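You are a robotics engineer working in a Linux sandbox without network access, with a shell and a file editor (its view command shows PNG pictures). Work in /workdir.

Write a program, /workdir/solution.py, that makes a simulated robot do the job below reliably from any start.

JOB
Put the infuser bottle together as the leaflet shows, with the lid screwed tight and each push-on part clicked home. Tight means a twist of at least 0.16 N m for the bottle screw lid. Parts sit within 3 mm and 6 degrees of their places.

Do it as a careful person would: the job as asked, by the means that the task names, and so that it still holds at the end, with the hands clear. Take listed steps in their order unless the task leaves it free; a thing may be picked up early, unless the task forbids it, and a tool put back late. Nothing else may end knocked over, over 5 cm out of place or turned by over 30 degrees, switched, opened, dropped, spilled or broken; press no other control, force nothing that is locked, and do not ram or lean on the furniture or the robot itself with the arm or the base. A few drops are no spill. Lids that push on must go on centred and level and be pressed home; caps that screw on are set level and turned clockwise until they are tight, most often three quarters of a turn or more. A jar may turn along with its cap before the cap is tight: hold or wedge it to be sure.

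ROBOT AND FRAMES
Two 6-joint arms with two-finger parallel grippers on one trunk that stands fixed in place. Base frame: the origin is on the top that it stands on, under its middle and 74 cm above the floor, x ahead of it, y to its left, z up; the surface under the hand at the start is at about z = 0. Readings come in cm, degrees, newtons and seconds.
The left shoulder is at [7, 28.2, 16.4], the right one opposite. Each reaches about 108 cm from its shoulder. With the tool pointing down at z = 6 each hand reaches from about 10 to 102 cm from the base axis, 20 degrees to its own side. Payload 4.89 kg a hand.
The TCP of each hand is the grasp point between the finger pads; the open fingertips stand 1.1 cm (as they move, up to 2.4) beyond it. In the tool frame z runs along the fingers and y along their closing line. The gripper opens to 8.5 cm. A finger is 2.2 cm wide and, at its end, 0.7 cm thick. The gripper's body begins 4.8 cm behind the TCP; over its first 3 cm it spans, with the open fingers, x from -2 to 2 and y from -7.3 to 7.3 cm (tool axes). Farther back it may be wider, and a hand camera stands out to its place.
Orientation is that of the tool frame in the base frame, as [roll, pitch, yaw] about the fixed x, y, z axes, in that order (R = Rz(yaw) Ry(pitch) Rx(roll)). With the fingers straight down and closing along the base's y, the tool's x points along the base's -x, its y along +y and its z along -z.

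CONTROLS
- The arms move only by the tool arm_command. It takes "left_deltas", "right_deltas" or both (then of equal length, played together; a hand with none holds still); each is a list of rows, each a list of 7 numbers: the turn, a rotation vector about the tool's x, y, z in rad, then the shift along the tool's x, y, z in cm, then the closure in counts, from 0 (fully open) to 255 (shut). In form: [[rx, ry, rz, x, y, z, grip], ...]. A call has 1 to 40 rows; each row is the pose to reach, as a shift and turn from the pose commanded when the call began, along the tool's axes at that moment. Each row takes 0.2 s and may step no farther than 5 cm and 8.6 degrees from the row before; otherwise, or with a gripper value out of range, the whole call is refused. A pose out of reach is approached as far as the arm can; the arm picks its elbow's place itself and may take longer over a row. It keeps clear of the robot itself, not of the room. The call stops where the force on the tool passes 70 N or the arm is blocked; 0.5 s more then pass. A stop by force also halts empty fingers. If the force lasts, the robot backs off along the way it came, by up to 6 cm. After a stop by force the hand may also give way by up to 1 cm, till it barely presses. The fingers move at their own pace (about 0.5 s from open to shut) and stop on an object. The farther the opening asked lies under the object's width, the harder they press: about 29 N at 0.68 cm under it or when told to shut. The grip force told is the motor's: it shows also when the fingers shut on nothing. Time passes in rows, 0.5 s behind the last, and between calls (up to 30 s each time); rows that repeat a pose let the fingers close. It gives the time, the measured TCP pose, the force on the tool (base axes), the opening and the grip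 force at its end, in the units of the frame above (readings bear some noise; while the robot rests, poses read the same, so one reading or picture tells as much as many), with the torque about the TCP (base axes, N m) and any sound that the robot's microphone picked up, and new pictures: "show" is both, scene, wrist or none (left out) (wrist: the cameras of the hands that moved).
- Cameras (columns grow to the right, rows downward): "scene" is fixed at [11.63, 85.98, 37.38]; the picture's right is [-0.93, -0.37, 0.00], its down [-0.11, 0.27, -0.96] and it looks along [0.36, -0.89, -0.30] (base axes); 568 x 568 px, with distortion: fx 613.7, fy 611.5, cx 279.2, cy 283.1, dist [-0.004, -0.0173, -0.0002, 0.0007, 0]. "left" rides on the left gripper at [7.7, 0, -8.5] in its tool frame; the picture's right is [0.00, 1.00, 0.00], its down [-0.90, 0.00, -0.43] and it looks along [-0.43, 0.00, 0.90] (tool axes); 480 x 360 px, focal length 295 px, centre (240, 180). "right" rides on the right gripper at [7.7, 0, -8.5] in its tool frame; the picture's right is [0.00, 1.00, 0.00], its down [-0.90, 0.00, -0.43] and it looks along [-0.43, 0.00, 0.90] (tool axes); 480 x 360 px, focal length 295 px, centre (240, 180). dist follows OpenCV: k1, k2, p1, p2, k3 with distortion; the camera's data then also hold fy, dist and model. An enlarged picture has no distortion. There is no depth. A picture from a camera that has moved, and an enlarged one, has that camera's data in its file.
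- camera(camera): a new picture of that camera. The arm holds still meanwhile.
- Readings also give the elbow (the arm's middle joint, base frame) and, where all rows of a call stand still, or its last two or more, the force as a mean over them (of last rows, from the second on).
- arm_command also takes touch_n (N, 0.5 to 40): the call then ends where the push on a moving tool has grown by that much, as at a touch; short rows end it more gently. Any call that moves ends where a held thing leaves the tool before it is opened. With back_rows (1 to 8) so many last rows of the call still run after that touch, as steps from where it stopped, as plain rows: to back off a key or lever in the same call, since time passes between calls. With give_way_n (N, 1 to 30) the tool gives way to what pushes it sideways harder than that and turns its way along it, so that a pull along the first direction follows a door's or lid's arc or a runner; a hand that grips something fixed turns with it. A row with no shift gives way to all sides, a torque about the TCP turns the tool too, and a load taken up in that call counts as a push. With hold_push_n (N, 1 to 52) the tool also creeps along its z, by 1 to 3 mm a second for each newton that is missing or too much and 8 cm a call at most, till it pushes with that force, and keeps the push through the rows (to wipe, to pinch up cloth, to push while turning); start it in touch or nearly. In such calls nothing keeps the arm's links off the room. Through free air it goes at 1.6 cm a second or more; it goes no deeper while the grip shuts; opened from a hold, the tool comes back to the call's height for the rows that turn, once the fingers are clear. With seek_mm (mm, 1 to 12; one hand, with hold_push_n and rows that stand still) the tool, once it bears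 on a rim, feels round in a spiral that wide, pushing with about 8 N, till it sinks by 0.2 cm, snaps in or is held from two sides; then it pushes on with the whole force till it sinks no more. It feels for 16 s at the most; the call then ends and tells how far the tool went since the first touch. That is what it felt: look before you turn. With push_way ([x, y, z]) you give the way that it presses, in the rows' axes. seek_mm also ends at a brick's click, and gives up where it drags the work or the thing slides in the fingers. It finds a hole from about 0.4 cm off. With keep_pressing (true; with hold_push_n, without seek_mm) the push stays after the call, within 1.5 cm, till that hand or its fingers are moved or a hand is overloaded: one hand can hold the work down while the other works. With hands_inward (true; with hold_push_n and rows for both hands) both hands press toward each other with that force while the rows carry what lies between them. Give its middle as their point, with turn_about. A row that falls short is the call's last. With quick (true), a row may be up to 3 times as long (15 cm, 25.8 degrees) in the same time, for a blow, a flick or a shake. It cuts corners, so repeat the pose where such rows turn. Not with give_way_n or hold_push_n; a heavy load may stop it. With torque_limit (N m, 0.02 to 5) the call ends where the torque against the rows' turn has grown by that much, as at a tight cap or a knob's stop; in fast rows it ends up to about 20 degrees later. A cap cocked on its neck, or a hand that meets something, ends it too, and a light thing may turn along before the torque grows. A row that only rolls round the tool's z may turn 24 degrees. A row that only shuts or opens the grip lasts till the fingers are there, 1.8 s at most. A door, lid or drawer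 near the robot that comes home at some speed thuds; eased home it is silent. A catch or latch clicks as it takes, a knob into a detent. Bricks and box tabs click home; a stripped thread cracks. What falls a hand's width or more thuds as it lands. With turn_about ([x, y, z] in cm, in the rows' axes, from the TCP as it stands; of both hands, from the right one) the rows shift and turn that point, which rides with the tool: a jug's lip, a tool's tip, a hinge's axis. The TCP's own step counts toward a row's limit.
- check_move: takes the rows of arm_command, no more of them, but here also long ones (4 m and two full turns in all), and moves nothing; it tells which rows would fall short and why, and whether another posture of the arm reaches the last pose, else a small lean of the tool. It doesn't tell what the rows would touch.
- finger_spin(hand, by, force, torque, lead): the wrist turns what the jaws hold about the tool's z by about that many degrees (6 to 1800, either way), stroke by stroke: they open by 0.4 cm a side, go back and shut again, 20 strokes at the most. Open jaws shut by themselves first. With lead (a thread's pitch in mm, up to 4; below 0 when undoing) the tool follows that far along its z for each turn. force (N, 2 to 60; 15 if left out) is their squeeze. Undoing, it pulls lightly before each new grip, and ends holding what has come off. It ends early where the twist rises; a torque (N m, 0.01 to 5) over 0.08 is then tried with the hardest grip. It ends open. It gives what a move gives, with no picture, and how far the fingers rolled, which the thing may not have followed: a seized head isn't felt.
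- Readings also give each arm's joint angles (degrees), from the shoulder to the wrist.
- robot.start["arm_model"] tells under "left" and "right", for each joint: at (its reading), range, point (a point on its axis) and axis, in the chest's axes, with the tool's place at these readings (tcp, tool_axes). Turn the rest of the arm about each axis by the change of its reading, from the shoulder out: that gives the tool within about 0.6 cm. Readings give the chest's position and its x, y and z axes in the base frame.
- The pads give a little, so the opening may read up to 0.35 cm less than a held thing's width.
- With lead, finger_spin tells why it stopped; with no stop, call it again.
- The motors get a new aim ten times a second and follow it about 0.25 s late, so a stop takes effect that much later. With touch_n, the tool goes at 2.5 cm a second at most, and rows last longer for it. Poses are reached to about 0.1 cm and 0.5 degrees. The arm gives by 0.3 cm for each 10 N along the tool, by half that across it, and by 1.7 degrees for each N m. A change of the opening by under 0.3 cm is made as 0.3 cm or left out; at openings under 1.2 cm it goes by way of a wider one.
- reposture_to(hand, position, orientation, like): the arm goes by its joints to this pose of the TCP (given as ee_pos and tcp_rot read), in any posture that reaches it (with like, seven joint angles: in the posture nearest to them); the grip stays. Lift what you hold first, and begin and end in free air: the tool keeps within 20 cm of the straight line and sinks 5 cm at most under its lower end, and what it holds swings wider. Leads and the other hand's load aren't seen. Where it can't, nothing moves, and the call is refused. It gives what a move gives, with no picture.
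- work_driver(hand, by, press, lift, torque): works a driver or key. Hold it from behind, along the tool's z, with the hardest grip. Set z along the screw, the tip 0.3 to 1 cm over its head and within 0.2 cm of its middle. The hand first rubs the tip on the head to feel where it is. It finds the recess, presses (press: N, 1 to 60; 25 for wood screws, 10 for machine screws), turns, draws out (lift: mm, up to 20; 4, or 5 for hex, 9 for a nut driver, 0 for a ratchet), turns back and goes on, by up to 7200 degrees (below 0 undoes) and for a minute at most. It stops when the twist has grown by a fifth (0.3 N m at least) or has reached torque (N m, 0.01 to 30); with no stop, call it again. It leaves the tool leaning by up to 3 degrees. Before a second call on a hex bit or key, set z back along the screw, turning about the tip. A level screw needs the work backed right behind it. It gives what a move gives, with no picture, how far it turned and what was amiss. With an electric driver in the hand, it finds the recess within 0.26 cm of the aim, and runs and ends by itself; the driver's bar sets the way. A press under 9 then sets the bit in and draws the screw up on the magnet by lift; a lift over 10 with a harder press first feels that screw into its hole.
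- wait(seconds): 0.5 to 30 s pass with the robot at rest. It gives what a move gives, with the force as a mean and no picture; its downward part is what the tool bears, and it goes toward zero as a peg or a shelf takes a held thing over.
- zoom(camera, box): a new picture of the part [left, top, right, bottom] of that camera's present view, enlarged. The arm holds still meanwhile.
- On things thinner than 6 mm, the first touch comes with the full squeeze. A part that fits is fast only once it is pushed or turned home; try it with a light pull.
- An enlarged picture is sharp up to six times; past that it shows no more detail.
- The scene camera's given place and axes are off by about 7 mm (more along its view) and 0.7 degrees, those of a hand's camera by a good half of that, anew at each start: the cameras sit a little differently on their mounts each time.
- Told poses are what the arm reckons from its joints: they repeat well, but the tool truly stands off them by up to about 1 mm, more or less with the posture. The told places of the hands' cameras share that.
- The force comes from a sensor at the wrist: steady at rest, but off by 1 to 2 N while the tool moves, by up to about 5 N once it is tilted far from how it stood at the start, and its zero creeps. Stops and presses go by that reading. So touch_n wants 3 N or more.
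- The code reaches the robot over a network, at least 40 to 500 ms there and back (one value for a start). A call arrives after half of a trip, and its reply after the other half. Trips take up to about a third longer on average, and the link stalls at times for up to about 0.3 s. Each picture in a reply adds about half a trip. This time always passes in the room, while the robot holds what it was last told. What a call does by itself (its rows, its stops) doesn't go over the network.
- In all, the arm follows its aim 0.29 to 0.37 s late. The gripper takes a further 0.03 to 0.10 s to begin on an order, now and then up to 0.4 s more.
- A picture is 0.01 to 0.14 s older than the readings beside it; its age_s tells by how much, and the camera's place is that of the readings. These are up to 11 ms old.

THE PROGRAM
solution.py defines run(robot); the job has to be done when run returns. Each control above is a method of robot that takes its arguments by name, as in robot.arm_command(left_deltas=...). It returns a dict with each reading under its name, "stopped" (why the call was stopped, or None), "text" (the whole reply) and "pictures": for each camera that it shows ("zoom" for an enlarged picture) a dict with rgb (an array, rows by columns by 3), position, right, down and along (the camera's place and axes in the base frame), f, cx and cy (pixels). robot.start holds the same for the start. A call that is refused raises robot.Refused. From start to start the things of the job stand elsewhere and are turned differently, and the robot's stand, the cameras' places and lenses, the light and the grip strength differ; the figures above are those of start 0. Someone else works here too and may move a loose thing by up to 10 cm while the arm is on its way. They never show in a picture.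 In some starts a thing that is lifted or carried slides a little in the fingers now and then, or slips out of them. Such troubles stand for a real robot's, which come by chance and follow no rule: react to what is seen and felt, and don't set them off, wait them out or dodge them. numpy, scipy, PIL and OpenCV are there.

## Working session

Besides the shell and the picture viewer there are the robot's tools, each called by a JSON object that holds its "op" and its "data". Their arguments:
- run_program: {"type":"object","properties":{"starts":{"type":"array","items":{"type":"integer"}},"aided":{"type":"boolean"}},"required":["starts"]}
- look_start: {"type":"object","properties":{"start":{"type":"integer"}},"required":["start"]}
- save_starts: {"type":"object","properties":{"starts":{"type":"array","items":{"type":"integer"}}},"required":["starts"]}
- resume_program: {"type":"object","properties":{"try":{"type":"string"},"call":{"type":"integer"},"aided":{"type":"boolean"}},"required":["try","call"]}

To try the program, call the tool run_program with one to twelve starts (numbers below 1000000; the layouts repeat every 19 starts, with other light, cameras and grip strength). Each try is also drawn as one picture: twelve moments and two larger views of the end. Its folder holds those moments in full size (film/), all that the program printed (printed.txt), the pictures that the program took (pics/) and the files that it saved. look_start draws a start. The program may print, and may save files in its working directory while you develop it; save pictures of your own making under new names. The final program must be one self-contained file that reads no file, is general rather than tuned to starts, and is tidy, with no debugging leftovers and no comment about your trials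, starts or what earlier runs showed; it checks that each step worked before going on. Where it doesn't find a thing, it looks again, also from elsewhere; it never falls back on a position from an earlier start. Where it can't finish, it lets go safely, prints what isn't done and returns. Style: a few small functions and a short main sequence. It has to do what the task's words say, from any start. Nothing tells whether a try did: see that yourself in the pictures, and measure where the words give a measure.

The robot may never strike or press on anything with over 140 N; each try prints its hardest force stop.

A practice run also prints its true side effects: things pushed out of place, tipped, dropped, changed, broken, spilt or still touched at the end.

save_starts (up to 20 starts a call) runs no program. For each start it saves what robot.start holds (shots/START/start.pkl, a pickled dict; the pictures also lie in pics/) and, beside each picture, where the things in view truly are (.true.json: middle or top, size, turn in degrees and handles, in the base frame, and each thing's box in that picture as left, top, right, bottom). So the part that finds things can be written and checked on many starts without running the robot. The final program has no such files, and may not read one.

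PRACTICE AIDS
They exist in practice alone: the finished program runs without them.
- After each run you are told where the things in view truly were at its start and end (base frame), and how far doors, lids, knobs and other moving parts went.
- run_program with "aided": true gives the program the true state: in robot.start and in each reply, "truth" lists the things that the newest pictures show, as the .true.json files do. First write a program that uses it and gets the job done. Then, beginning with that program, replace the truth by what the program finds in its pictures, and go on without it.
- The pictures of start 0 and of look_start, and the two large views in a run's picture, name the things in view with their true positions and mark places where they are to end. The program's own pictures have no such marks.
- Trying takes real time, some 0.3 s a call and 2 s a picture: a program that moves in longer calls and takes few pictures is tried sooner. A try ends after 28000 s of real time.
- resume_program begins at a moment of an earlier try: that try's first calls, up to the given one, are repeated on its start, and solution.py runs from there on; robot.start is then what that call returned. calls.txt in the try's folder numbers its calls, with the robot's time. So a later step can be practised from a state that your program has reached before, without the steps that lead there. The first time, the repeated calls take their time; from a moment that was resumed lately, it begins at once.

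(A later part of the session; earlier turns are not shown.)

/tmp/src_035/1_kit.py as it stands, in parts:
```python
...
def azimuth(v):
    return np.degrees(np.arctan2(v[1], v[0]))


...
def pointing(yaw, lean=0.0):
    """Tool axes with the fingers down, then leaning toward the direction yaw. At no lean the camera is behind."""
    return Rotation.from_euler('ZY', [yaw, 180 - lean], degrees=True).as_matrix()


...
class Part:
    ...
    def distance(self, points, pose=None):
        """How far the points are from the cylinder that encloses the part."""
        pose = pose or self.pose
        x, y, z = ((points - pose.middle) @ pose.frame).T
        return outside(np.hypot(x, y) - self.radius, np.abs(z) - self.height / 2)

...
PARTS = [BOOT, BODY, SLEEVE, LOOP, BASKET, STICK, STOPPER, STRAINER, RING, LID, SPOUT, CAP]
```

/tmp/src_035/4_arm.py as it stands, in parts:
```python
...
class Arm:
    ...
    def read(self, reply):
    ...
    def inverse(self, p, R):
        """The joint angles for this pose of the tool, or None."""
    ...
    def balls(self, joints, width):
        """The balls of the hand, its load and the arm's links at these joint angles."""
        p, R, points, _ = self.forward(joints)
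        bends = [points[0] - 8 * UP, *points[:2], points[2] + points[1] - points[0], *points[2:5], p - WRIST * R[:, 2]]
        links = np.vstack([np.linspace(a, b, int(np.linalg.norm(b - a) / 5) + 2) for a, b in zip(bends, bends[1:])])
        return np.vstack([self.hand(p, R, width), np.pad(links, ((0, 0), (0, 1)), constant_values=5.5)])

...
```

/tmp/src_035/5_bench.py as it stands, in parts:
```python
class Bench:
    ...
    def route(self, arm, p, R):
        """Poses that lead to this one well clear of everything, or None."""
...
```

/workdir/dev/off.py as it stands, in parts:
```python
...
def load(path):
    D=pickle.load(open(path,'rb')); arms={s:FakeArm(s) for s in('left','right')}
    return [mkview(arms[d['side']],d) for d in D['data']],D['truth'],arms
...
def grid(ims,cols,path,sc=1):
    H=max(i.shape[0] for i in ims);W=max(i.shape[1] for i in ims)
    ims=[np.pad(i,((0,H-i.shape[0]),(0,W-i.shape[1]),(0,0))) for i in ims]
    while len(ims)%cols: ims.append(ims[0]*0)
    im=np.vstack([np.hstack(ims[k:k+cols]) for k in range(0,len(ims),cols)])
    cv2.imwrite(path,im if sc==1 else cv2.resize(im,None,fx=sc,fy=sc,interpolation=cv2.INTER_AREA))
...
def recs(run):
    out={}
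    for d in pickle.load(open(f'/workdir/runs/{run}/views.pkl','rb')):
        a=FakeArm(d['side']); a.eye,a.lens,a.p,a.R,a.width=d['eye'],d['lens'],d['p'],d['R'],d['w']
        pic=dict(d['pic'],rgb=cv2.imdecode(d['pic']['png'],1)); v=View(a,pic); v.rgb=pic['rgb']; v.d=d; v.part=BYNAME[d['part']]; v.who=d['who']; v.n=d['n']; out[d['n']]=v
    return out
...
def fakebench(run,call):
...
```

```bash
cd /workdir; cat dev/hooks.py dev/drop.py dev/off.py dev/sub.py dev/build.py dev/show.py; nproc; ls runs | tail -15
```

```text
# ================================================================ practice hooks (not in the final program)
import pickle as _pk, time as _tm, traceback as _tb
np.set_printoptions(precision=2, suppress=True, linewidth=200)
_N = {'bottle boot':BOOT,'bottle body':BODY,'grip sleeve':SLEEVE,'carry loop':LOOP,'infuser basket':BASKET,'ice stick':STICK,'ice stick stopper':STOPPER,'strainer':STRAINER,'seal ring':RING,'bottle screw lid':LID,'drinking spout':SPOUT,'spout cap':CAP}
_T, _S, _REC = {}, dict(calls=0, clock=0, depth=0, bench=None, view=0), []
class _Robot:
    def __init__(s, r): s.r, s.start, s.Refused = r, r.start, r.Refused
    def __getattr__(s, name):
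        def call(**kw):
            rep = getattr(s.r, name)(**kw)
            _S['calls'] += 1; _S['clock'] = rep.get('clock', _S['clock'])
            if _S['calls'] > 1500 or _S['clock'] > 3000 or _tm.process_time() > 1200: raise RuntimeError('watchdog')
            if name == 'zoom':
                for t in rep.get('truth') or []:
                    if t['name'] in _N: _T[_N[t['name']].name] = t
            if name == 'check_move':
                for k in rep:
                    if 'fall short' in k and rep[k]: _say('check:', rep[k][:40], '...', rep[k][rep[k].find('(') :][:110])
            if name == 'arm_command':
                side = 'left' if 'left_deltas' in kw else 'right'
                opts = {k: v for k, v in kw.items() if 'deltas' not in k}
                rows = kw[side + '_deltas']; still = len(rows) == 3 and np.abs(np.array(rows)[:, :6]).max() < 1e-6
                if still: opts['grip'] = round(8.5 * (1 - rows[0][6] / 255), 2); opts['gf'] = rep[side + '_grip_force']
                opts.pop('push_way', 0)
                if rep['stopped'] or rep.get('heard') or opts:
                    w = rep[side + '_width']
                    _say(' ', side[0], opts, 'p', np.array(rep[side + '_ee_pos']), 'tip %.2f' % (rep[side + '_ee_pos'][2] - fingertip(w)), 'w', w, 'F', rep[side + '_wrist_force'], 'Mz', rep[side + '_moment'][2], 'j6', rep[side + '_joint angles'][6], (rep['stopped'] or '')[:60], rep.get('heard') or '')
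            return rep
        return call
_LOG = open('log.txt', 'w')
def _say(*a): print('[%d %.0fs]' % (_S['calls'], _S['clock']) + ' ' * _S['depth'], *a, file=_LOG, flush=True)
def _err(part):
    t = _T.get(part.name)
    if not part.pose: return 'none' + (f" true {t['centre']} tilt {t['tilt']}" if t else '')
    s = f'{part.pose.middle} tilt {part.pose.tilt:.1f}'
    if t:
        c = np.array(t['centre'], float)
        if part is LOOP: c = c - 1.5 * heading(t['yaw']) - [0, 0, .1]
        s += f" err {part.pose.middle - c} true tilt {t['tilt']}"
        if part is LOOP: s += f" yaw {part.yaw} true {t['yaw']}"
        elif part.pose.tilt > 20: s += f" az {azimuth(part.pose.axis):.0f} true yaw {t['yaw']}"
    return s
def _trace(name, quiet=False):
    f = globals()[name]
    def g(*a, **k):
        parts = [x.part if isinstance(x, Step) else x for x in (*a, *[y[0] for y in a if isinstance(y, list) and len(y) == 1]) if isinstance(x, (Step, Part))] or [x.load for x in a if isinstance(x, Arm) and x.load]
        if not quiet: _say('>', name, *[p.name for p in parts], *[x.side for x in a if isinstance(x, Arm)])
        _S['depth'] += 1
        try: r = f(*a, **k)
        except Trouble as e:
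            _S['depth'] -= 1; _say('!', name, e); raise
        _S['depth'] -= 1
        if name == 'identify' and len(a[1]) > 1:
            for p in a[1]:
                if p.name in _T and not (p.pose and p.pose.tilt < 5 and _T[p.name]['tilt'] < 5 and np.linalg.norm(p.pose.middle - _T[p.name]['centre']) < .4 + 1.6 * (p is LOOP)): _say('= seen', p.name, _err(p), 'true', _T[p.name]['centre'])
        elif quiet: _say('=', name, *[p.name + ' ' + _err(p) for p in parts[:1]], '->', (r[0].side, r[1].style, 'w %.2f' % r[1].width) if isinstance(r, tuple) else '' if isinstance(r, View) else r)
        return r
    globals()[name] = g
_fit0, _view0 = fit, Arm.view
def _view(arm, *a):
    v = _view0(arm, *a); v.n = _S['view']; _S['view'] += 1; v.truth = dict(_T); return v
Arm.view = _view
_init0 = View.__init__
def _init(s, arm, picture):
    _init0(s, arm, picture); s.pic = picture
View.__init__ = _init
def fit(part, views, doubt):
    import sys
    who = sys._getframe(1).f_code.co_name
    if who == 'refit': who = sys._getframe(2).f_code.co_name
    before = {p.name: (p.pose.middle, p.pose.axis) for p in PARTS if p.pose}
    r = _fit0(part, views, doubt)
    if who == 'sightings' and any(f.name == 'look_again' for f in _tb.extract_stack()) and r > 0.25:
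        _say('cand', part.name, 'score %.2f' % r, 'lik %.2f' % np.mean([likeness(part, part.pose, v, .3)[0] for v in views]), _err(part))
    if who not in ('sightings', 'fit_mount'):
        _say('fit', who, part.name, [v.n for v in views], 'score %.2f' % r, 'moved', part.pose.middle - before[part.name][0], _err(part))
    if who != 'fit_mount':
        for v in views:
            if not hasattr(v, 'kept'):
                v.kept = 1
                _REC.append(dict(n=v.n, who=who, part=part.name, poses=before, side=v.arm.side, p=v.p, R=v.R, w=float(v.width), eye=v.arm.eye, lens=v.arm.lens, truth=v.truth,
                                 pic=dict(f=v.pic['f'], cx=v.pic['cx'], cy=v.pic['cy'], png=cv2.imencode('.png', v.pic['rgb'])[1])))
    return r
_hd0 = handle_direction
def handle_direction(views):
    r = _hd0(views); _say('handle', r, 'true', _T.get('carry loop', {}).get('yaw')); return r
for _n in TRACE.split(): _trace(_n)
for _n in QUIET.split(): _trace(_n, True)
_mount0, _stock0, _run0 = mount, take_stock, run
def _dump(bench):
    st = dict(poses={p.name: p.pose and (p.pose.middle, p.pose.axis) for p in PARTS}, bottle=[p.name for p in bench.bottle], yaw=LOOP.yaw, top=bench.top.__dict__,
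              arms=[(a.eye, a.lens, a.opening) for a in bench.arms], start={k: bench.arms[0].robot.start[k] for k in ('arm_model',)}, f=bench.arms[0].f)
    _pk.dump(st, open('state_%d.pkl' % _S['calls'], 'wb'))
def mount(bench, step):
    _dump(bench)
    r = _mount0(bench, step)
    if r and step.part is STICK and 'ice stick' in _T:
        _say('STICK off %.2f' % np.hypot(*(STICK.pose.middle - BASKET.pose.middle)[:2]), 'true', np.subtract(_T['ice stick']['centre'], _T['basket']['centre'])[:2])
    return r
def take_stock(bench):
    if not RESUME:
        _stock0(bench)
        for a in bench.arms: _say('mount', a.side, a.eye)
        return
    st = _S['state']; byname = {p.name: p for p in PARTS}
    for n, q in st['poses'].items(): byname[n].pose = q and Pose(*q)
    LOOP.yaw = st.get('yaw', -90)
    bench.bottle = [byname[n] for n in st['bottle']]
    bench.top = Worktop.__new__(Worktop); bench.top.__dict__.update(st['top'])
    for a, (a.eye, a.lens, a.opening) in ((a, x) for a, x in zip(bench.arms, st['arms'])): pass
    STEPS[:] = [s for s in STEPS if s.part not in bench.bottle]
def run(robot):
    r = _Robot(robot)
    if RESUME:
        st = _S['state'] = _pk.loads(bytes.fromhex(RESUME)); _S['calls'] = st['calls']
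        z = np.zeros(3)
        r.start = {**robot.start, **st['start'], 'pictures': {s: dict(f=st['f'], position=z, right=z, down=z, along=z) for s in ('left', 'right')}}
    t = _tm.process_time()
    try: _run0(r)
    except Exception as e: _say(_tb.format_exc() if not isinstance(e, Trouble) else ''); print('EXC', repr(e))
    finally:
        _pk.dump(_REC, open('views.pkl', 'wb')); _say('END cpu %.0f' % (_tm.process_time() - t))


# ---- practice only: let parts go in mid-carry, to exercise the recovery
_D = dict(armed=None, done=set(), rng=None)
_follow0, _carry0, _complete0 = Arm.follow, carry_over, complete
def _follow(arm, poses, **options):
    if _D['armed'] and arm.load is _D['armed'] and len(poses) >= 4 and not options:
        _D['armed'] = None
        k = max(1, int(len(poses[:40]) * _D['rng'].uniform(0.25, 1.0)) - 1)
        rows = arm.rows(poses[:k + 2])
        for row in list(rows.values())[0][k - 1:]: row[6] = int(255 * (1 - min(arm.width + 1.2, 8.5) / 8.5)) if arm.load is not RING else 230
        arm.read(arm.robot.arm_command(**rows))
        _say('DROP', arm.load.name, 'at', arm.p, 'row', k, 'of', len(poses))
        arm.opening = float(arm.width)
        arm.lose_load()
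    return _follow0(arm, poses, **options)
Arm.follow = _follow
def carry_over(bench, arm, step):
    if _D['rng'] is None:
        _D['rng'] = np.random.default_rng(int(abs(arm.eye[0]) * 1e6))
        _D['parts'] = [PARTS[2:][i] for i in _D['rng'].choice(10, DROPS, replace=False, p=unit(np.array(WEIGHTS, float)) / unit(np.array(WEIGHTS, float)).sum())]
        _say('WILL DROP', [p.name for p in _D['parts']])
    if step.part in _D['parts'] and step.part not in _D['done']:
        _D['done'].add(step.part); _D['armed'] = step.part
    return _carry0(bench, arm, step)
def complete(bench, step):
    c0 = _S['calls']
    try:
        _complete0(bench, step)
        if step.part in _D['done']: _say('RESULT ok', step.part.name, _S['calls'] - c0, 'calls')
    except Trouble as e:
        _say('RESULT FAIL', step.part.name, _S['calls'] - c0, 'calls', e)
        if step.part not in (SLEEVE, STOPPER, RING, CAP): raise
        free_hands(bench); bench.bottle.append(step.part); step.part.pose = seat_of(step)
DROPS, WEIGHTS = 5, [1, 1, .6, .8, 1.2, 1.2, 1.2, 1, 1, 1]
import sys,pickle,glob,time,json
src=''.join(open(f).read() for f in sorted(glob.glob('/workdir/src/*.py')))
exec(compile(src,'src','exec'))
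np.set_printoptions(precision=2,suppress=True,linewidth=200)
NAMES={'bottle boot':BOOT,'bottle body':BODY,'grip sleeve':SLEEVE,'carry loop':LOOP,'infuser basket':BASKET,'ice stick':STICK,'ice stick stopper':STOPPER,'strainer':STRAINER,'seal ring':RING,'bottle screw lid':LID,'drinking spout':SPOUT,'spout cap':CAP}
class FakeArm:
    def __init__(s,side):
        s.side=side; s.eye=np.array([7.7,0,-8.42]); a=unit(np.array([-.43,0,.903])); s.lens=np.array([[0,1,0],np.cross(a,[0,1,0]),a]).T
def mkview(arm,d):
    arm.p,arm.R,arm.width=d['p'],d['R'],d['w']; v=View(arm,d['pic']); v.rgb=d['pic']['rgb']; v.tag=d['tag']; return v
def load(path):
    D=pickle.load(open(path,'rb')); arms={s:FakeArm(s) for s in('left','right')}
    return [mkview(arms[d['side']],d) for d in D['data']],D['truth'],arms
def draw(v,parts,k=1):
    im=cv2.resize(v.rgb[...,::-1],None,fx=k,fy=k,interpolation=cv2.INTER_CUBIC)
    for part in parts:
        P,_,w=edges(part,v)
        for u,ww in zip((v.project(P)+0.5)*k-0.5,w):
            x,y=int(round(u[0])),int(round(u[1])); im[y:y+1+(k>1),x:x+1+(k>1)]=(0,0,255) if ww>0.5 else (0,255,255)
    return im[::-1,::-1].copy()
def grid(ims,cols,path,sc=1):
    H=max(i.shape[0] for i in ims);W=max(i.shape[1] for i in ims)
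    ims=[np.pad(i,((0,H-i.shape[0]),(0,W-i.shape[1]),(0,0))) for i in ims]
    while len(ims)%cols: ims.append(ims[0]*0)
    im=np.vstack([np.hstack(ims[k:k+cols]) for k in range(0,len(ims),cols)])
    cv2.imwrite(path,im if sc==1 else cv2.resize(im,None,fx=sc,fy=sc,interpolation=cv2.INTER_AREA))
BYNAME={p.name:p for p in PARTS}
def recs(run):
    out={}
    for d in pickle.load(open(f'/workdir/runs/{run}/views.pkl','rb')):
        a=FakeArm(d['side']); a.eye,a.lens,a.p,a.R,a.width=d['eye'],d['lens'],d['p'],d['R'],d['w']
        pic=dict(d['pic'],rgb=cv2.imdecode(d['pic']['png'],1)); v=View(a,pic); v.rgb=pic['rgb']; v.d=d; v.part=BYNAME[d['part']]; v.who=d['who']; v.n=d['n']; out[d['n']]=v
    return out
def setposes(v):
    for p in PARTS: p.pose=Pose(*v.d['poses'][p.name]) if p.name in v.d['poses'] else None
class Rb:
    def check_move(s,**k): return {}
def fakebench(run,call):
    st=pickle.load(open(f'/workdir/runs/{run}/state_{call}.pkl','rb')); n=int(run.split('start')[1])%19
    r=Rb(); r.start=pickle.load(open(f'/workdir/shots/{n}/start.pkl','rb')); b=Bench(r)
    for k,q in st['poses'].items(): BYNAME[k].pose=q and Pose(*q)
    b.bottle=[BYNAME[k] for k in st['bottle']]; b.top=Worktop.__new__(Worktop); b.top.__dict__.update(st['top'])
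    for a in b.arms:
        a.p,a.R=np.array([44,42.*a.sign,30]),pointing(0); a.joints=a.inverse(a.p,a.R)
    return b
def sub(p,*pairs):
    s=open(p).read()
    for a,b in pairs:
        assert s.count(a)==1,(p,a,s.count(a)); s=s.replace(a,b)
    open(p,'w').write(s)
def block(p,name,new):
    s=open(p).read(); i=s.index('\ndef '+name+'(')+1; j=s.index('\n\n\n',i) if '\n\n\n' in s[i:] else len(s.rstrip('\n'))
    open(p,'w').write(s[:i]+new.strip('\n')+s[j:])
"""python dev/build.py [final | RUNDIR CALL] [extra.py]"""
import sys,glob,pickle,os
src=''.join(open(f).read() for f in sorted(glob.glob('/workdir/src/*.py')))
args=[a for a in sys.argv[1:] if not a.endswith('.py')]; extra=[a for a in sys.argv[1:] if a.endswith('.py')]
if args!=['final']:
    res=''
    if args:
        st=pickle.load(open(f'{args[0]}/state_{args[1]}.pkl','rb')); st['calls']=int(args[1]); res=pickle.dumps(st).hex()
    src+=f'\nRESUME={res!r}\n'+open('/workdir/dev/trace.txt').read()+open('/workdir/dev/hooks.py').read()+''.join(open(e).read() for e in extra)
compile(src,'solution.py','exec')
open('/workdir/solution.py','w').write(src); print(len(src.splitlines()),'lines')
"""python dev/show.py RUN [tail] : compact digest of each try's log"""
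import sys,glob,re
n=int(sys.argv[2]) if len(sys.argv)>2 else 6
for d in sorted(glob.glob(f'/workdir/runs/{sys.argv[1]}*'),key=lambda d:int(d.split('start')[1])):
    L=open(d+'/log.txt').read().splitlines(); done=[l.split('= mount ')[1].split(' [')[0] for l in L if '= mount' in l and l.endswith('True')]
    print('==',d.split('/')[-1],len(done),'done, last',done[-1:] ,L[-1])
    for l in L[:-1]:
        if '! mount' in l or '! recover' in l or 'STICK' in l or '> stroke' in l or ('> press' in l and 'stopper' not in l) or 'seek' in l or 'DROP' in l or 'RESULT' in l or 'blocked' in l: print('   *',l[:150])
    if len(done)<11:
        for l in [l for l in L[:-1] if l.strip()][-n:] if n else []: print('    ',l[:190])
2
034_start35
034_start36
034_start6
035_start39
035_start40
035_start41
035_start42
035_start43
035_start44
035_start45
035_start48
035_start49
035_start51
035_start54
035_start56
```

```bash
cd /workdir; F='check:\|grip.: 8.5\|cand\|fit approach'; echo "== 43"; grep -v "$F" runs/035_start43/log.txt | awk -F'[][ ]' '$2>=905 && $2<=950' | cut -c1-200; echo "== 48"; grep -n "thud\|! \|DROP\|RESULT" runs/035_start48/log.txt | cut -c1-200
```

```text
== 43
[905 1566s]     r {'hold_push_n': 6, 'torque_limit': 0.15} p [28.46 -6.03 19.74] tip 17.71 w 5.51 F [-0.3, -1.4, 5.4] Mz 0.04 j6 167.7  
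[906 1568s]     r {'grip': 6.6, 'gf': 0.0} p [28.44 -6.05 19.75] tip 17.98 w 6.62 F [1.1, -0.4, -1.5] Mz 0.01 j6 167.6  
[909 1580s]     r {'grip': 4.57, 'gf': 25.5} p [28.42 -6.09 19.75] tip 17.73 w 5.55 F [1.5, -1.2, -0.4] Mz 0.0 j6 -164.6  
[910 1582s]     r {'hold_push_n': 6} p [28.45 -6.08 19.73] tip 17.71 w 5.55 F [0.8, -1.1, 6.3] Mz 0.01 j6 -164.7  
[911 1586s]     r {'hold_push_n': 6, 'torque_limit': 0.15} p [28.34 -6.03 19.59] tip 17.57 w 5.55 F [2.5, -2.2, 3.3] Mz 0.05 j6 -44.5  
[912 1591s]     r {'hold_push_n': 6, 'torque_limit': 0.15} p [28.45 -6.03 19.45] tip 17.43 w 5.55 F [0.4, -1.6, 3.8] Mz 0.05 j6 75.1  
[913 1594s]     r {'hold_push_n': 6, 'torque_limit': 0.15} p [28.49 -6.04 19.33] tip 17.31 w 5.55 F [-0.4, -1.5, 5.5] Mz 0.05 j6 168.1  
[914 1596s]     r {'grip': 6.6, 'gf': 0.0} p [28.48 -6.05 19.34] tip 17.55 w 6.55 F [1.3, -0.5, -1.8] Mz 0.02 j6 168.1  
[917 1608s]     r {'grip': 4.57, 'gf': 27.5} p [28.45 -6.09 19.38] tip 17.37 w 5.59 F [1.5, -0.9, -0.7] Mz 0.01 j6 -165.1  
[918 1610s]     r {'hold_push_n': 6} p [28.48 -6.07 19.37] tip 17.36 w 5.59 F [0.5, -1.6, 6.5] Mz 0.01 j6 -165.1  
[919 1612s]     r {'hold_push_n': 6, 'torque_limit': 0.15} p [28.41 -6.09 19.32] tip 17.31 w 5.59 F [1.7, -0.2, -0.3] Mz -0.19 j6 -115.1 stopped in row 8 (right hand): the torque grew by the amount 
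[920 1614s]     r {'hold_push_n': 6} p [28.43 -6.05 19.31] tip 17.30 w 5.59 F [0.3, -2.1, 6.3] Mz 0.22 j6 -111.8  
[921 1615s]     r {'hold_push_n': 6} p [28.43 -6.04 19.31] tip 17.30 w 5.59 F [0.0, -2.1, 6.4] Mz 0.28 j6 -107.9  
[922 1617s]     r {'hold_push_n': 6} p [28.42 -6.02 19.3 ] tip 17.29 w 5.59 F [0.3, -1.9, 6.2] Mz 0.28 j6 -104.0  
[923 1618s]     r {'hold_push_n': 6} p [28.42 -6.02 19.3 ] tip 17.29 w 5.59 F [0.3, -2.2, 6.2] Mz 0.32 j6 -99.8  
[924 1620s]    r {'grip': 6.37, 'gf': 0.0} p [28.41 -6.04 19.3 ] tip 17.48 w 6.4 F [1.4, -0.4, -1.4] Mz 0.01 j6 -99.7  
[928 1627s]    l {'grip': 5.0, 'gf': 2.5} p [28.33 -6.13 10.43] tip 8.32 w 5.11 F [0.6, -1.3, -1.0] Mz -0.12 j6 14.6  
[929 1628s]    l {'grip': 5.6, 'gf': 0.0} p [28.33 -6.13 10.43] tip 8.42 w 5.59 F [0.8, -0.8, -0.9] Mz -0.11 j6 14.6  
[933 1634s] = mount lid [28.51 -5.99 17.21] tilt 0.9 err [ 0.11  0.11 -5.99] true tilt 1 -> True
[933 1634s] RESULT ok lid 151 calls
[933 1634s]  > approach spout
[937 1642s]   = plan_grasp spout [ 27.11 -35.81   2.37] tilt 1.1 err [0.01 0.09 0.07] true tilt 0 -> ('left', (255, 0, 2.3), 'w 1.41')
[939 1650s]     l {} p [ 28.09 -32.97  13.83] tip 11.42 w 2.55 F [0.9, 0.5, -0.9] Mz 0.0 j6 -41.6  thud
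[943 1652s]  > pick spout left
[945 1657s]     l {'touch_n': 4} p [ 27.12 -35.88   4.8 ] tip 2.39 w 2.55 F [0.3, 0.8, -0.1] Mz 0.0 j6 -39.3  
[947 1660s]     l {'grip': 0.4, 'gf': 29.5} p [ 27.11 -35.88   4.81] tip 2.36 w 1.44 F [0.4, 0.5, 0.1] Mz -0.01 j6 -39.8  
[948 1661s]  > carry_over spout left
== 48
19:[89 141s]  WILL DROP ['carry loop', 'ice stick', 'spout', 'stopper', 'seal ring']
70:[181 246s]     l {} p [30.72 11.98 21.25] tip 19.52 w 6.75 F [-0.3, 1.0, -0.7] Mz 0.0 j6 76.0  thud
71:[181 246s]   DROP carry loop at [30.72 11.98 21.25] row 6 of 13
72:[181 246s]  ! carry_over the carry loop slipped out of the fingers
73:[181 246s] ! mount the carry loop slipped out of the fingers
125:[309 444s]  ! lower the carry loop does not go in
126:[309 444s] ! mount the carry loop does not go in
181:[412 616s] RESULT ok carry loop 256 calls
219:[482 701s]   DROP ice stick at [42.5  -3.08 23.52] row 1 of 8
220:[482 701s]  ! carry_over the ice stick slipped out of the fingers
221:[482 701s] ! mount the ice stick slipped out of the fingers
259:[574 841s] RESULT ok ice stick 114 calls
276:[601 879s]     r {} p [ 40.01 -22.09  20.14] tip 17.73 w 2.5 F [0.8, -0.3, -0.8] Mz -0.02 j6 7.8  thud
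277:[601 879s]   DROP stopper at [ 40.01 -22.09  20.14] row 5 of 14
278:[601 879s]  ! carry_over the stopper slipped out of the fingers
279:[601 879s] ! mount the stopper slipped out of the fingers
363:[776 1169s] RESULT ok stopper 202 calls
398:[835 1233s]   DROP seal ring at [ 24.02 -18.12  19.58] row 2 of 10
399:[835 1233s]  ! carry_over the seal ring slipped out of the fingers
400:[835 1233s] ! mount the seal ring slipped out of the fingers
442:[927 1358s] RESULT ok seal ring 111 calls
504:[1024 1528s]     r {} p [28.15 -6.99 26.31] tip 23.91 w 2.72 F [0.3, 0.1, -0.8] Mz 0.01 j6 -32.2  thud
505:[1024 1528s]   DROP spout at [28.15 -6.99 26.31] row 7 of 12
506:[1024 1528s]  ! carry_over the spout slipped out of the fingers
507:[1024 1528s] ! mount the spout slipped out of the fingers
581:[1169 1722s]  ! carry_over the bottle is not where it was
582:[1169 1722s] ! mount the bottle is not where it was
621:[1250 1840s]  ! carry_over the bottle is not where it was
622:[1250 1840s] ! mount the bottle is not where it was
660:[1331 1950s]  ! carry_over the bottle is not where it was
661:[1331 1950s] ! mount the bottle is not where it was
699:[1413 2073s]  ! carry_over the bottle is not where it was
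700:[1413 2073s] ! mount the bottle is not where it was
736:[1495 2201s]  ! carry_over the bottle is not where it was
737:[1495 2201s] ! mount the bottle is not where it was
```

```bash
cd /workdir; F='check:\|grip.: 8.5\|cand\|fit approach'; grep -v "$F" runs/035_start48/log.txt | awk -F'[][ ]' '$2>=995 && $2<=1170' | cut -c1-220; ls runs/035_start48 runs/035_start48/film; sed -n 930,945p runs/035_start43/calls.txt | cut -c1-300
```

```text
[997 1491s]    r {'grip': 5.0, 'gf': 4.3} p [28.75 -6.11 10.38] tip 8.28 w 5.15 F [-0.5, -1.2, 0.6] Mz -0.1 j6 8.1  
[998 1492s]    r {'grip': 5.6, 'gf': 0.1} p [28.75 -6.11 10.38] tip 8.37 w 5.6 F [-0.4, -0.9, 0.0] Mz -0.09 j6 8.1  
[1001 1497s] = mount lid [28.69 -5.99 17.07] tilt 0.5 err [-0.01 -0.09 -6.23] true tilt 0 -> True
[1001 1497s]  > approach spout
[1005 1502s]   = plan_grasp spout [ 18.84 -21.69   2.27] tilt 0.5 err [ 0.04 -0.09 -0.03] true tilt 0 -> ('right', (60, 0, 2.3), 'w 1.41')
[1011 1511s]  > pick spout right
[1015 1517s]     r {'touch_n': 4} p [ 18.93 -21.69   4.79] tip 2.38 w 2.59 F [0.8, 0.7, -0.7] Mz 0.0 j6 -35.8  
[1019 1522s]     r {'grip': 0.4, 'gf': 36.9} p [ 18.79 -21.64   4.77] tip 2.32 w 1.44 F [0.4, 0.1, -0.5] Mz 0.01 j6 -36.0  
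[1022 1525s]  > carry_over spout right
[1024 1528s]     r {} p [28.15 -6.99 26.31] tip 23.91 w 2.72 F [0.3, 0.1, -0.8] Mz 0.01 j6 -32.2  thud
[1024 1528s]   DROP spout at [28.15 -6.99 26.31] row 7 of 12
[1024 1528s]  ! carry_over the spout slipped out of the fingers
[1024 1528s] ! mount the spout slipped out of the fingers
[1024 1528s] > recover spout
[1056 1557s]  = seen spout [ 21.46 -11.5    1.98] tilt 104.7 err [-0.04 -0.    0.08] true tilt 105 az -141 true yaw -55.0 true [21.5, -11.5, 1.9]
[1056 1557s]  > search spout
[1062 1582s]   = identify spout [ 21.53 -11.59   1.85] tilt 101.3 err [ 0.03 -0.09 -0.05] true tilt 105 az -143 true yaw -55.0 -> True
[1068 1593s]   = identify spout [ 21.55 -11.56   1.92] tilt 103.3 err [ 0.05 -0.06  0.02] true tilt 105 az -140 true yaw -55.0 -> True
[1068 1593s]  > approach spout
[1074 1608s]   = identify spout [ 21.5  -11.47   1.95] tilt 102.8 err [-0.    0.03  0.05] true tilt 105 az -140 true yaw -55.0 -> True
[1076 1608s]   = plan_grasp spout [ 21.5  -11.47   1.95] tilt 102.8 err [-0.    0.03  0.05] true tilt 105 az -140 true yaw -55.0 -> ('right', (0, 12, 2.3), 'w 1.44')
[1082 1615s]  > pick spout right
[1086 1621s]     r {'touch_n': 4} p [ 20.51 -12.5    3.76] tip 1.35 w 2.53 F [1.0, 0.2, 0.1] Mz 0.02 j6 -1.0  
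[1090 1626s]     r {'grip': 0.93, 'gf': 16.3} p [ 20.54 -12.4    3.78] tip 1.33 w 1.31 F [0.5, -0.1, 0.0] Mz 0.02 j6 -0.6  
[1093 1629s]  > put_down spout right
[1096 1634s]    fit check_load spout [198] score 0.58 moved [0.06 0.02 0.05] [ 39.6  -20.89   3.85] tilt 46.2 err [0.1  0.01 0.05] true tilt 46 az -99 true yaw 6.0
[1096 1634s]    fit check_load spout [198] score 0.60 moved [0.06 0.02 0.07] [ 39.6  -20.89   3.88] tilt 45.8 err [0.1  0.01 0.08] true tilt 46 az -99 true yaw 6.0
[1096 1634s]   = check_load spout [ 39.54 -20.91   3.8 ] tilt 46.9 err [ 0.04 -0.01  0.  ] true tilt 46 az -99 true yaw 6.0 -> 
[1100 1641s]     r {'touch_n': 4} p [ 39.64 -20.11   4.33] tip 1.88 w 1.31 F [-0.2, -0.1, -1.0] Mz 0.01 j6 -37.9 stopped in row 13 (right hand): the force on the tool change 
[1101 1642s]     r {'grip': 1.2, 'gf': 5.1} p [ 39.64 -20.1    4.33] tip 1.88 w 1.31 F [-0.6, 0.2, -1.6] Mz 0.02 j6 -37.9  
[1102 1643s]     r {'grip': 1.6, 'gf': 0.1} p [ 39.63 -20.09   4.32] tip 1.87 w 1.6 F [-0.5, 0.0, -1.8] Mz 0.0 j6 -37.4  
[1103 1645s]     r {'grip': 2.53, 'gf': 0.0} p [ 39.63 -20.09   4.32] tip 1.91 w 2.53 F [-0.5, 0.0, -1.8] Mz 0.01 j6 -37.4  
[1106 1648s] = mount spout [ 39.49 -21.     2.22] tilt 46.9 err [-0.01 -0.1  -1.58] true tilt 46 az -99 true yaw 6.0 -> False
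[1106 1648s]  > approach spout
[1112 1660s]   = identify spout [ 39.34 -20.9    2.22] tilt 42.7 err [ 0.04 -0.    0.02] true tilt 43 az -111 true yaw 6.0 -> True
[1114 1660s]   = plan_grasp spout [ 39.34 -20.9    2.22] tilt 42.7 err [ 0.04 -0.    0.02] true tilt 43 az -111 true yaw 6.0 -> ('right', (0, 0, 2.3), 'w 1.44')
[1120 1668s]  > pick spout right
[1124 1674s]     r {'touch_n': 4} p [ 39.11 -21.51   5.09] tip 2.68 w 2.56 F [0.4, -0.3, 0.4] Mz 0.01 j6 -58.3  
[1128 1679s]     r {'grip': 0.93, 'gf': 18.6} p [ 39.18 -21.62   5.11] tip 2.66 w 1.41 F [0.1, 0.1, -0.3] Mz -0.01 j6 -58.0  
[1131 1682s]  > put_down spout right
[1134 1685s]    fit check_load spout [203] score 0.58 moved [ 0.11 -0.02  0.05] [ 39.59 -21.     3.93] tilt 1.6 err [0.09 0.   0.03] true tilt 2
[1134 1685s]    fit check_load spout [203] score 0.64 moved [ 0.1  -0.03 -0.  ] [ 39.58 -21.01   3.88] tilt 2.3 err [ 0.08 -0.01 -0.02] true tilt 2
[1134 1685s]   = check_load spout [ 39.48 -20.98   3.88] tilt 0.3 err [-0.02  0.02 -0.02] true tilt 2 -> 
[1138 1691s]     r {'touch_n': 4} p [ 40.52 -19.88   4.85] tip 2.40 w 1.41 F [-0.8, 0.0, -1.7] Mz 0.07 j6 -19.5 stopped in row 11 (right hand): the force on the tool change 
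[1139 1693s]     r {'grip': 1.3, 'gf': 2.2} p [ 40.51 -19.88   4.84] tip 2.39 w 1.41 F [-1.1, 0.2, -1.8] Mz 0.09 j6 -19.5  
[1140 1695s]     r {'grip': 1.7, 'gf': 0.1} p [ 40.51 -19.88   4.84] tip 2.39 w 1.66 F [-1.0, 0.2, -1.6] Mz 0.08 j6 -19.5  
[1141 1696s]     r {'grip': 2.53, 'gf': 0.0} p [ 40.51 -19.88   4.83] tip 2.42 w 2.56 F [-1.1, 0.4, -1.9] Mz 0.1 j6 -19.5  
[1144 1700s] = mount spout [ 39.53 -20.97   2.25] tilt 0.3 err [ 0.03  0.03 -1.65] true tilt 2 -> False
[1144 1700s]  > approach spout
[1146 1700s]   = plan_grasp spout [ 39.53 -20.97   2.25] tilt 0.3 err [ 0.03  0.03 -1.65] true tilt 2 -> ('right', (15, 0, 2.3), 'w 1.41')
[1152 1705s]  > pick spout right
[1156 1711s]     r {'touch_n': 4} p [ 39.58 -21.1    4.76] tip 2.35 w 2.56 F [-0.5, 0.1, 0.0] Mz 0.01 j6 -2.5  
[1158 1714s]     r {'grip': 0.4, 'gf': 40.7} p [ 39.56 -21.09   4.75] tip 2.30 w 1.44 F [0.2, 0.2, -0.3] Mz -0.01 j6 -2.7  
[1160 1716s]  > carry_over spout right
[1169 1722s]   fit locate_bottle lid [206, 207, 208] score 0.00 moved [0. 0. 0.] [28.69 -5.99 17.14] tilt 0.0 err [ 1.39 21.41 13.45] true tilt 91
[1169 1722s]   fit locate_bottle lid [206, 207, 208] score 0.03 moved [-0.08 -0.75  0.  ] [28.61 -6.74 17.15] tilt 0.0 err [ 1.31 20.66 13.45] true tilt 91
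[1169 1722s]   fit locate_bottle lid [206, 207, 208] score 0.03 moved [ 0.   -0.01  0.  ] [28.61 -6.74 17.15] tilt 0.0 err [ 1.31 20.66 13.45] true tilt 91
[1169 1722s]  ! carry_over the bottle is not where it was
[1169 1722s] ! mount the bottle is not where it was
[1169 1722s] > recover spout
[1169 1722s]  > put_down spout right
runs/035_start48:
calls.txt
film
film.png
log.txt
pics
printed.txt
solution.py
state_1001.pkl
state_1068.pkl
state_1106.pkl
state_111.pkl
state_1144.pkl
state_1226.pkl
state_1305.pkl
state_1387.pkl
state_1467.pkl
state_156.pkl
state_223.pkl
state_366.pkl
state_412.pkl
state_460.pkl
state_524.pkl
state_574.pkl
state_683.pkl
state_70.pkl
state_719.pkl
state_776.pkl
state_816.pkl
state_879.pkl
state_927.pkl
views.pkl

runs/035_start48/film:
00_0s.png
01_62s.png
02_128s.png
03_205s.png
04_345s.png
05_477s.png
06_797s.png
07_1045s.png
08_1290s.png
09_1589s.png
10_1855s.png
11_2213s.png
930 1630.2 s arm_command
931 1631.9 s arm_command
932 1633.2 s arm_command
933 1634.5 s arm_command
934 1635.5 s check_move
935 1641.5 s arm_command
936 1641.8 s check_move
937 1642.3 s check_move
938 1643.0 s check_move
939 1649.9 s arm_command
940 1650.2 s zoom
941 1650.7 s check_move
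942 1652.3 s arm_command
943 1652.6 s zoom
944 1654.9 s arm_command
945 1656.8 s arm_command
```

```bash
cd /workdir; cat > tmp/t1.py <<'E'
import pickle,sys
for run in ('035_start48','035_start43'):
    R=pickle.load(open(f'/workdir/runs/{run}/views.pkl','rb'))
    last=None
    for d in R:
        t=d['truth'].get('boot'); l=d['truth'].get('lid')
        k=(t and (t['centre'],t['tilt']), l and (l['centre'],l['tilt']))
        if k!=last and d['n']>150: print(run,d['n'],d['who'],d['part'],d['side'],d['p'].round(1),k)
        last=k
E
python tmp/t1.py | tail -40; sed -n 1020,1062p runs/035_start48/calls.txt | tr '\n' ';'
```

```text
035_start48 152 approach seal ring right [ 29.9 -18.    9.4] (([28.7, -5.9, 2.1], 0), ([38.4, -1.1, 3.3], 0))
035_start48 176 locate_bottle strainer left [27.1 -0.2 27.4] (([28.6, -5.9, 2.1], 0), ([27.1, -0.1, 25.4], 0))
035_start48 177 locate_bottle strainer left [22.3 -5.5 27.3] (([28.6, -5.9, 2.1], 0), ([22.3, -5.4, 25.3], 0))
035_start48 178 locate_bottle strainer left [28.7 -6.  25.2] (([28.6, -5.9, 2.1], 0), ([28.7, -5.9, 23.3], 0))
035_start48 180 approach spout right [ 21.8 -16.4  10.7] (([28.6, -5.9, 2.1], 0), ([28.6, -5.9, 17.2], 0))
035_start48 192 sightings spout right [ 21.9 -11.5  13.2] (([28.2, -5.9, 2.9], 18), ([23.5, -5.9, 17.2], 18))
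035_start48 193 sightings spout right [ 21.6 -11.6  11.8] (([30.2, -8.2, 3.0], 22), ([26.1, -12.1, 17.0], 22))
035_start48 194 sightings spout right [ 21.3 -11.9  10.5] (([29.1, -12.5, 3.9], 91), ([27.3, -27.4, 3.7], 91))
035_start48 264 sightings spout left [39.1 33.  33. ] (([29.1, -12.5, 3.9], 91), ([27.4, -27.4, 3.7], 91))
035_start43 158 sightings lid right [ 38.9 -33.   33. ] (([28.4, -6.1, 2.1], 0), ([41.4, -27.5, 3.3], 0))
035_start43 154 sightings spout left [38.9 33.  33. ] (([28.4, -6.0, 2.1], 0), ([41.4, -27.5, 3.3], 0))
035_start43 157 sightings spout left [32.9 33.  33.1] (([28.4, -6.1, 2.1], 0), ([41.4, -27.5, 3.3], 0))
035_start43 168 locate_bottle strainer right [22.8 -7.7 27.2] (([28.4, -6.1, 2.1], 0), ([22.7, -7.7, 25.0], 1))
035_start43 169 locate_bottle strainer right [ 28.1 -12.6  27.3] (([28.4, -6.1, 2.1], 0), ([28.1, -12.6, 25.2], 1))
035_start43 170 locate_bottle strainer right [28.4 -6.1 25.3] (([28.4, -6.1, 2.1], 0), ([28.4, -6.1, 23.2], 1))
035_start43 172 approach spout left [ 28.1 -33.   13.8] (([17.2, 2.3, 3.9], 94), ([4.7, -6.2, 2.9], 94))
035_start43 173 approach spout left [ 27.2 -35.9   8.7] (([17.1, 2.3, 3.9], 94), ([4.7, -6.2, 2.9], 94))
035_start43 174 locate_bottle lid left [ 28.4 -12.   27.5] (([17.1, 2.3, 3.8], 94), ([4.7, -6.2, 2.9], 94))
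035_start43 184 sightings lid right [ 31. -11.  33.] (([17.1, 2.4, 3.8], 94), ([4.7, -6.2, 2.9], 94))
035_start43 178 sightings spout left [39.  32.9 33.1] (([17.1, 2.3, 3.8], 94), ([4.7, -6.2, 2.9], 94))
035_start43 183 sightings spout right [ 38.9 -11.   32.9] (([17.1, 2.4, 3.8], 94), ([4.7, -6.2, 2.9], 94))
035_start43 182 sightings spout right [ 39. -33.  33.] (([17.1, 2.3, 3.8], 94), ([4.7, -6.2, 2.9], 94))
035_start43 185 sightings spout right [ 33. -33.  33.] (([17.1, 2.4, 3.8], 94), ([4.7, -6.2, 2.9], 94))
035_start43 186 sightings spout left [27.7  8.6 32.4] (([17.0, 2.4, 3.8], 94), ([4.7, -6.2, 2.9], 94))
035_start43 198 sightings lid left [31.  11.1 32.9] (([16.9, 2.5, 3.8], 94), ([4.7, -6.2, 2.9], 94))
035_start43 196 sightings spout left [39. 33. 33.] (([17.0, 2.4, 3.8], 94), ([4.7, -6.2, 2.9], 94))
035_start43 197 sightings spout left [39.  10.9 33. ] (([16.9, 2.5, 3.8], 94), ([4.7, -6.2, 2.9], 94))
035_start43 209 approach spout left [35.5  9.1  8.7] (([16.9, 2.5, 3.8], 94), ([4.6, -6.2, 2.9], 94))
035_start43 210 locate_bottle lid left [33.7 -9.  27.6] (([16.9, 2.5, 3.8], 94), ([4.6, -6.3, 2.9], 94))
035_start43 228 locate_bottle lid left [ 32.9 -10.4  27.5] (([16.9, 2.5, 3.8], 94), ([4.6, -6.3, 2.9], 93))
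1020 1523.1 s arm_command;1021 1524.2 s arm_command;1022 1525.3 s arm_command;1023 1525.6 s check_move;1024 1528.1 s arm_command;1025 1528.2 s check_move;1026 1531.5 s arm_command;1027 1533.0 s arm_command;1028 1533.2 s check_move;1029 1534.7 s arm_command;1030 1534.7 s zoom;1031 1534.9 s check_move;1032 1537.2 s arm_command;1033 1537.3 s zoom;1034 1537.5 s check_move;1035 1539.2 s arm_command;1036 1539.2 s zoom;1037 1539.4 s check_move;1038 1541.7 s arm_command;1039 1541.8 s zoom;1040 1542.0 s check_move;1041 1543.9 s arm_command;1042 1545.6 s arm_command;1043 1545.7 s check_move;1044 1547.2 s arm_command;1045 1547.3 s zoom;1046 1547.5 s check_move;1047 1549.8 s arm_command;1048 1549.9 s zoom;1049 1550.1 s check_move;1050 1551.8 s arm_command;1051 1551.8 s zoom;1052 1552.0 s check_move;1053 1554.3 s arm_command;1054 1554.5 s zoom;1055 1554.7 s check_move;1056 1556.6 s arm_command;1057 1569.0 s check_move;1058 1574.1 s arm_command;1059 1574.2 s zoom;1060 1574.4 s check_move;1061 1582.3 s arm_command;1062 1582.5 s zoom;
```

```bash
cd /workdir; ls runs/035_start43/state*; cat > tmp/t2.py <<'E'
exec(open('/workdir/dev/off.py').read())
b=fakebench('035_start43',933); L,Rr=b.arms
R=pointing(180-135,-84); L.p,L.R=np.array([28.33,-6.13,10.43])-8*R[:,2],R; L.joints=L.inverse(L.p,L.R); L.width=8.5; print(L.joints)
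V=recs('035_start43'); v=V[172]; L.opening=2.6
print({p.name:p.pose and p.pose.middle for p in PARTS})
poses=b.route(L,v.p,v.R)
for p,R in poses:
    j=L.inverse(p,R)
    if j is None: print(p,None); continue
    B=L.balls(j,8.5); d=np.min([q.distance(B[:,:3]) for q in b.bottle],axis=0)-B[:,3]; k=d.argmin()
    print(p,j.round(0),'clear %.1f'%d[k],k,len(B),B[k].round(1))
E
python tmp/t2.py
```

```text
runs/035_start43/state_1009.pkl
runs/035_start43/state_105.pkl
runs/035_start43/state_1092.pkl
runs/035_start43/state_1173.pkl
runs/035_start43/state_1254.pkl
runs/035_start43/state_1334.pkl
runs/035_start43/state_1417.pkl
runs/035_start43/state_147.pkl
runs/035_start43/state_230.pkl
runs/035_start43/state_279.pkl
runs/035_start43/state_344.pkl
runs/035_start43/state_392.pkl
runs/035_start43/state_436.pkl
runs/035_start43/state_490.pkl
runs/035_start43/state_559.pkl
runs/035_start43/state_615.pkl
runs/035_start43/state_656.pkl
runs/035_start43/state_70.pkl
runs/035_start43/state_719.pkl
runs/035_start43/state_782.pkl
runs/035_start43/state_862.pkl
runs/035_start43/state_933.pkl
[ 14.51  30.91 107.41  60.01  31.03  10.05]
{'boot': array([28.3 , -6.01,  2.08]), 'body': array([28.32, -6.13,  8.8 ]), 'sleeve': array([28.31, -6.06,  5.78]), 'carry loop': array([28.34, -6.11, 14.3 ]), 'basket': array([28.33, -6.17, 12.65]), 'ice stick': array([28.43, -6.16, 12.04]), 'stopper': array([28.33, -6.2 , 16.36]), 'strainer': array([28.44, -6.09, 17.86]), 'seal ring': array([28.4 , -6.07, 16.83]), 'lid': array([28.51, -5.99, 17.14]), 'spout': array([ 27.11, -35.81,   2.37]), 'cap': array([ 29.06, -12.52,   2.28])}
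[34.04 -0.53 14.16] [ 15.  28. 106.  56.  31.  10.] clear 5.2 2 77 [30.2  2.1 14.8  0.4]
[33.95 -0.51 17.09] [ 15.  25. 105.  52.  31.  10.] clear 5.1 19 77 [36.6 -4.4 17.7  0.4]
[33.46 -1.12 16.71] [ 16.  26. 104.  54.  33.   8.] clear 4.2 19 77 [35.8 -5.1 17.7  0.4]
[33.02 -1.74 16.29] [ 18.  27. 102.  56.  35.   6.] clear 3.3 19 77 [34.9 -5.9 17.5  0.4]
[32.63 -2.36 15.85] [ 20.  27. 100.  58.  37.   4.] clear 2.6 19 77 [34.2 -6.6 17.3  0.4]
[32.29 -3.   15.38] [22. 28. 99. 60. 40.  2.] clear 1.9 19 77 [33.4 -7.3 17.1  0.4]
[32.01 -3.66 14.9 ] [24. 29. 97. 62. 42.  0.] clear 1.5 19 77 [32.7 -7.9 16.8  0.4]
[31.77 -4.36 14.4 ] [25. 29. 95. 63. 44. -1.] clear 1.2 19 77 [32.  -8.6 16.5  0.4]
[31.59 -5.09 13.91] [27. 30. 94. 65. 46. -3.] clear 1.2 19 77 [31.3 -9.2 16.1  0.4]
[31.45 -5.87 13.42] [29. 31. 92. 67. 48. -5.] clear 1.4 19 77 [30.7 -9.9 15.7  0.4]
[31.35 -6.7  12.94] [31. 31. 90. 69. 50. -7.] clear 1.2 1 77 [30.8 -2.9 10.3  0.4]
[31.3  -7.59 12.49] [33. 32. 89. 71. 53. -9.] clear 0.7 2 77 [30.8 -3.5 10.2  0.4]
[31.27 -8.55 12.06] [ 34.  33.  87.  73.  55. -11.] clear 0.4 2 77 [31.2 -4.5  9.7  0.4]
[31.27 -9.57 11.67] [ 36.  33.  85.  75.  57. -13.] clear 0.5 2 77 [31.7 -5.6  9.2  0.4]
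[ 31.29 -10.67  11.31] [ 38.  34.  84.  77.  59. -15.] clear 0.7 2 77 [32.2 -6.8  8.7  0.4]
[ 31.32 -11.84  11.01] [ 40.  35.  82.  79.  61. -17.] clear 1.5 2 77 [32.7 -8.2  8.3  0.4]
[ 31.35 -13.08  10.76] [ 42.  35.  80.  80.  63. -19.] clear 1.8 31 77 [34.2 -7.8 22.1  2.3]
[ 31.36 -14.41  10.57] [ 44.  36.  79.  82.  65. -21.] clear 1.9 31 77 [33.9 -8.9 21.9  2.3]
[ 31.36 -15.81  10.45] [ 45.  36.  77.  84.  68. -23.] clear 2.2 31 77 [ 33.7 -10.1  21.7   2.3]
[ 31.33 -17.28  10.4 ] [ 47.  37.  75.  86.  70. -24.] clear 2.8 31 77 [ 33.5 -11.4  21.6   2.3]
[ 31.25 -18.83  10.42] [ 49.  38.  74.  88.  72. -26.] clear 3.6 31 77 [ 33.2 -12.8  21.5   2.3]
[ 31.13 -20.44  10.53] [ 51.  38.  72.  90.  74. -28.] clear 4.6 31 77 [ 33.  -14.2  21.6   2.3]
[ 30.94 -22.11  10.72] [ 53.  39.  71.  92.  76. -30.] clear 5.7 31 77 [ 32.6 -15.7  21.7   2.3]
[ 30.69 -23.84  11.01] [ 54.  40.  69.  94.  78. -32.] clear 7.0 31 77 [ 32.3 -17.2  21.8   2.3]
[ 30.36 -25.61  11.38] [ 56.  40.  67.  96.  81. -34.] clear 8.4 31 77 [ 31.8 -18.7  22.1   2.3]
[ 29.94 -27.42  11.85] [ 58.  41.  66.  97.  83. -36.] clear 9.9 31 77 [ 31.3 -20.3  22.4   2.3]
[ 29.42 -29.25  12.41] [ 60.  42.  64.  99.  85. -38.] clear 11.5 31 77 [ 30.7 -21.9  22.9   2.3]
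[ 28.81 -31.1   13.07] [ 62.  42.  62. 101.  87. -40.] clear 13.1 31 77 [ 30.  -23.6  23.4   2.3]
[ 28.09 -32.97  13.83] [ 63.  43.  61. 103.  89. -42.] clear 14.8 31 77 [ 29.2 -25.2  24.    2.3]
```

```bash
cd /workdir; cat > tmp/t3.py <<'E'
exec(open('/workdir/dev/off.py').read())
V=recs('035_start48')
for n in range(186,196):
    if n in V: v=V[n]; print(n,v.d['side'],v.p,azimuth(-v.R[:,0]),v.who)
b=fakebench('035_start48',1001); L,Rr=b.arms
for n in (190,191,192,193,194):
    if n not in V: continue
    v=V[n]; j=Rr.inverse(v.p,v.R); B=Rr.balls(j,8.5); d=np.min([q.distance(B[:,:3]) for q in b.bottle],axis=0)-B[:,3]; k=d.argmin()
    print(n,v.p,j.round(0),'clear %.1f'%d[k],k,len(B),B[k].round(1))
grid([V[n].rgb[::-1,::-1,::-1] for n in (190,191,192,193) if n in V],2,'/workdir/tmp/a.png',0.7)
E
python tmp/t3.py
```

```text
186 right [ 39.   -33.01  33.  ] 0.1000000000000008 sightings
187 right [ 39.08 -10.99  32.99] 0.10000000000000078 sightings
188 right [ 31.04 -10.9   33.12] 7.0184160110959385e-15 sightings
189 right [ 32.88 -33.03  32.94] -7.016709298534875e-15 sightings
190 right [16.23 -5.24 32.52] -51.00000000000001 sightings
191 right [ 26.65 -17.75  32.6 ] 128.6 sightings
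192 right [ 21.87 -11.49  13.23] 81.6 sightings
193 right [ 21.56 -11.55  11.76] -7.499999999999998 sightings
194 right [ 21.31 -11.86  10.51] -94.5 sightings
195 right [ 21.72 -11.36  11.9 ] 85.4 sightings
190 [16.23 -5.24 32.52] [ 54. -18. 108.  90.  90. 105.] clear 13.4 0 76 [20.3 -2.9 31.7  0.4]
191 [ 26.65 -17.75  32.6 ] [  25.  -28.  114.   86.   90. -104.] clear 13.2 17 76 [ 29.8 -14.3  31.8   0.4]
192 [ 21.87 -11.49  13.23] [ 40. -18. 138. 123.  91. -42.] clear 2.3 29 76 [ 27.9 -12.5  19.7   1.5]
193 [ 21.56 -11.55  11.76] [ 40. -16. 139. 124.  90.  48.] clear 2.1 9 77 [22.2 -6.2 15.   1.4]
194 [ 21.31 -11.86  10.51] [ 39. -14. 139. 122.  89. 133.] clear 0.6 14 76 [23.6 -4.1 20.4  2.3]
```

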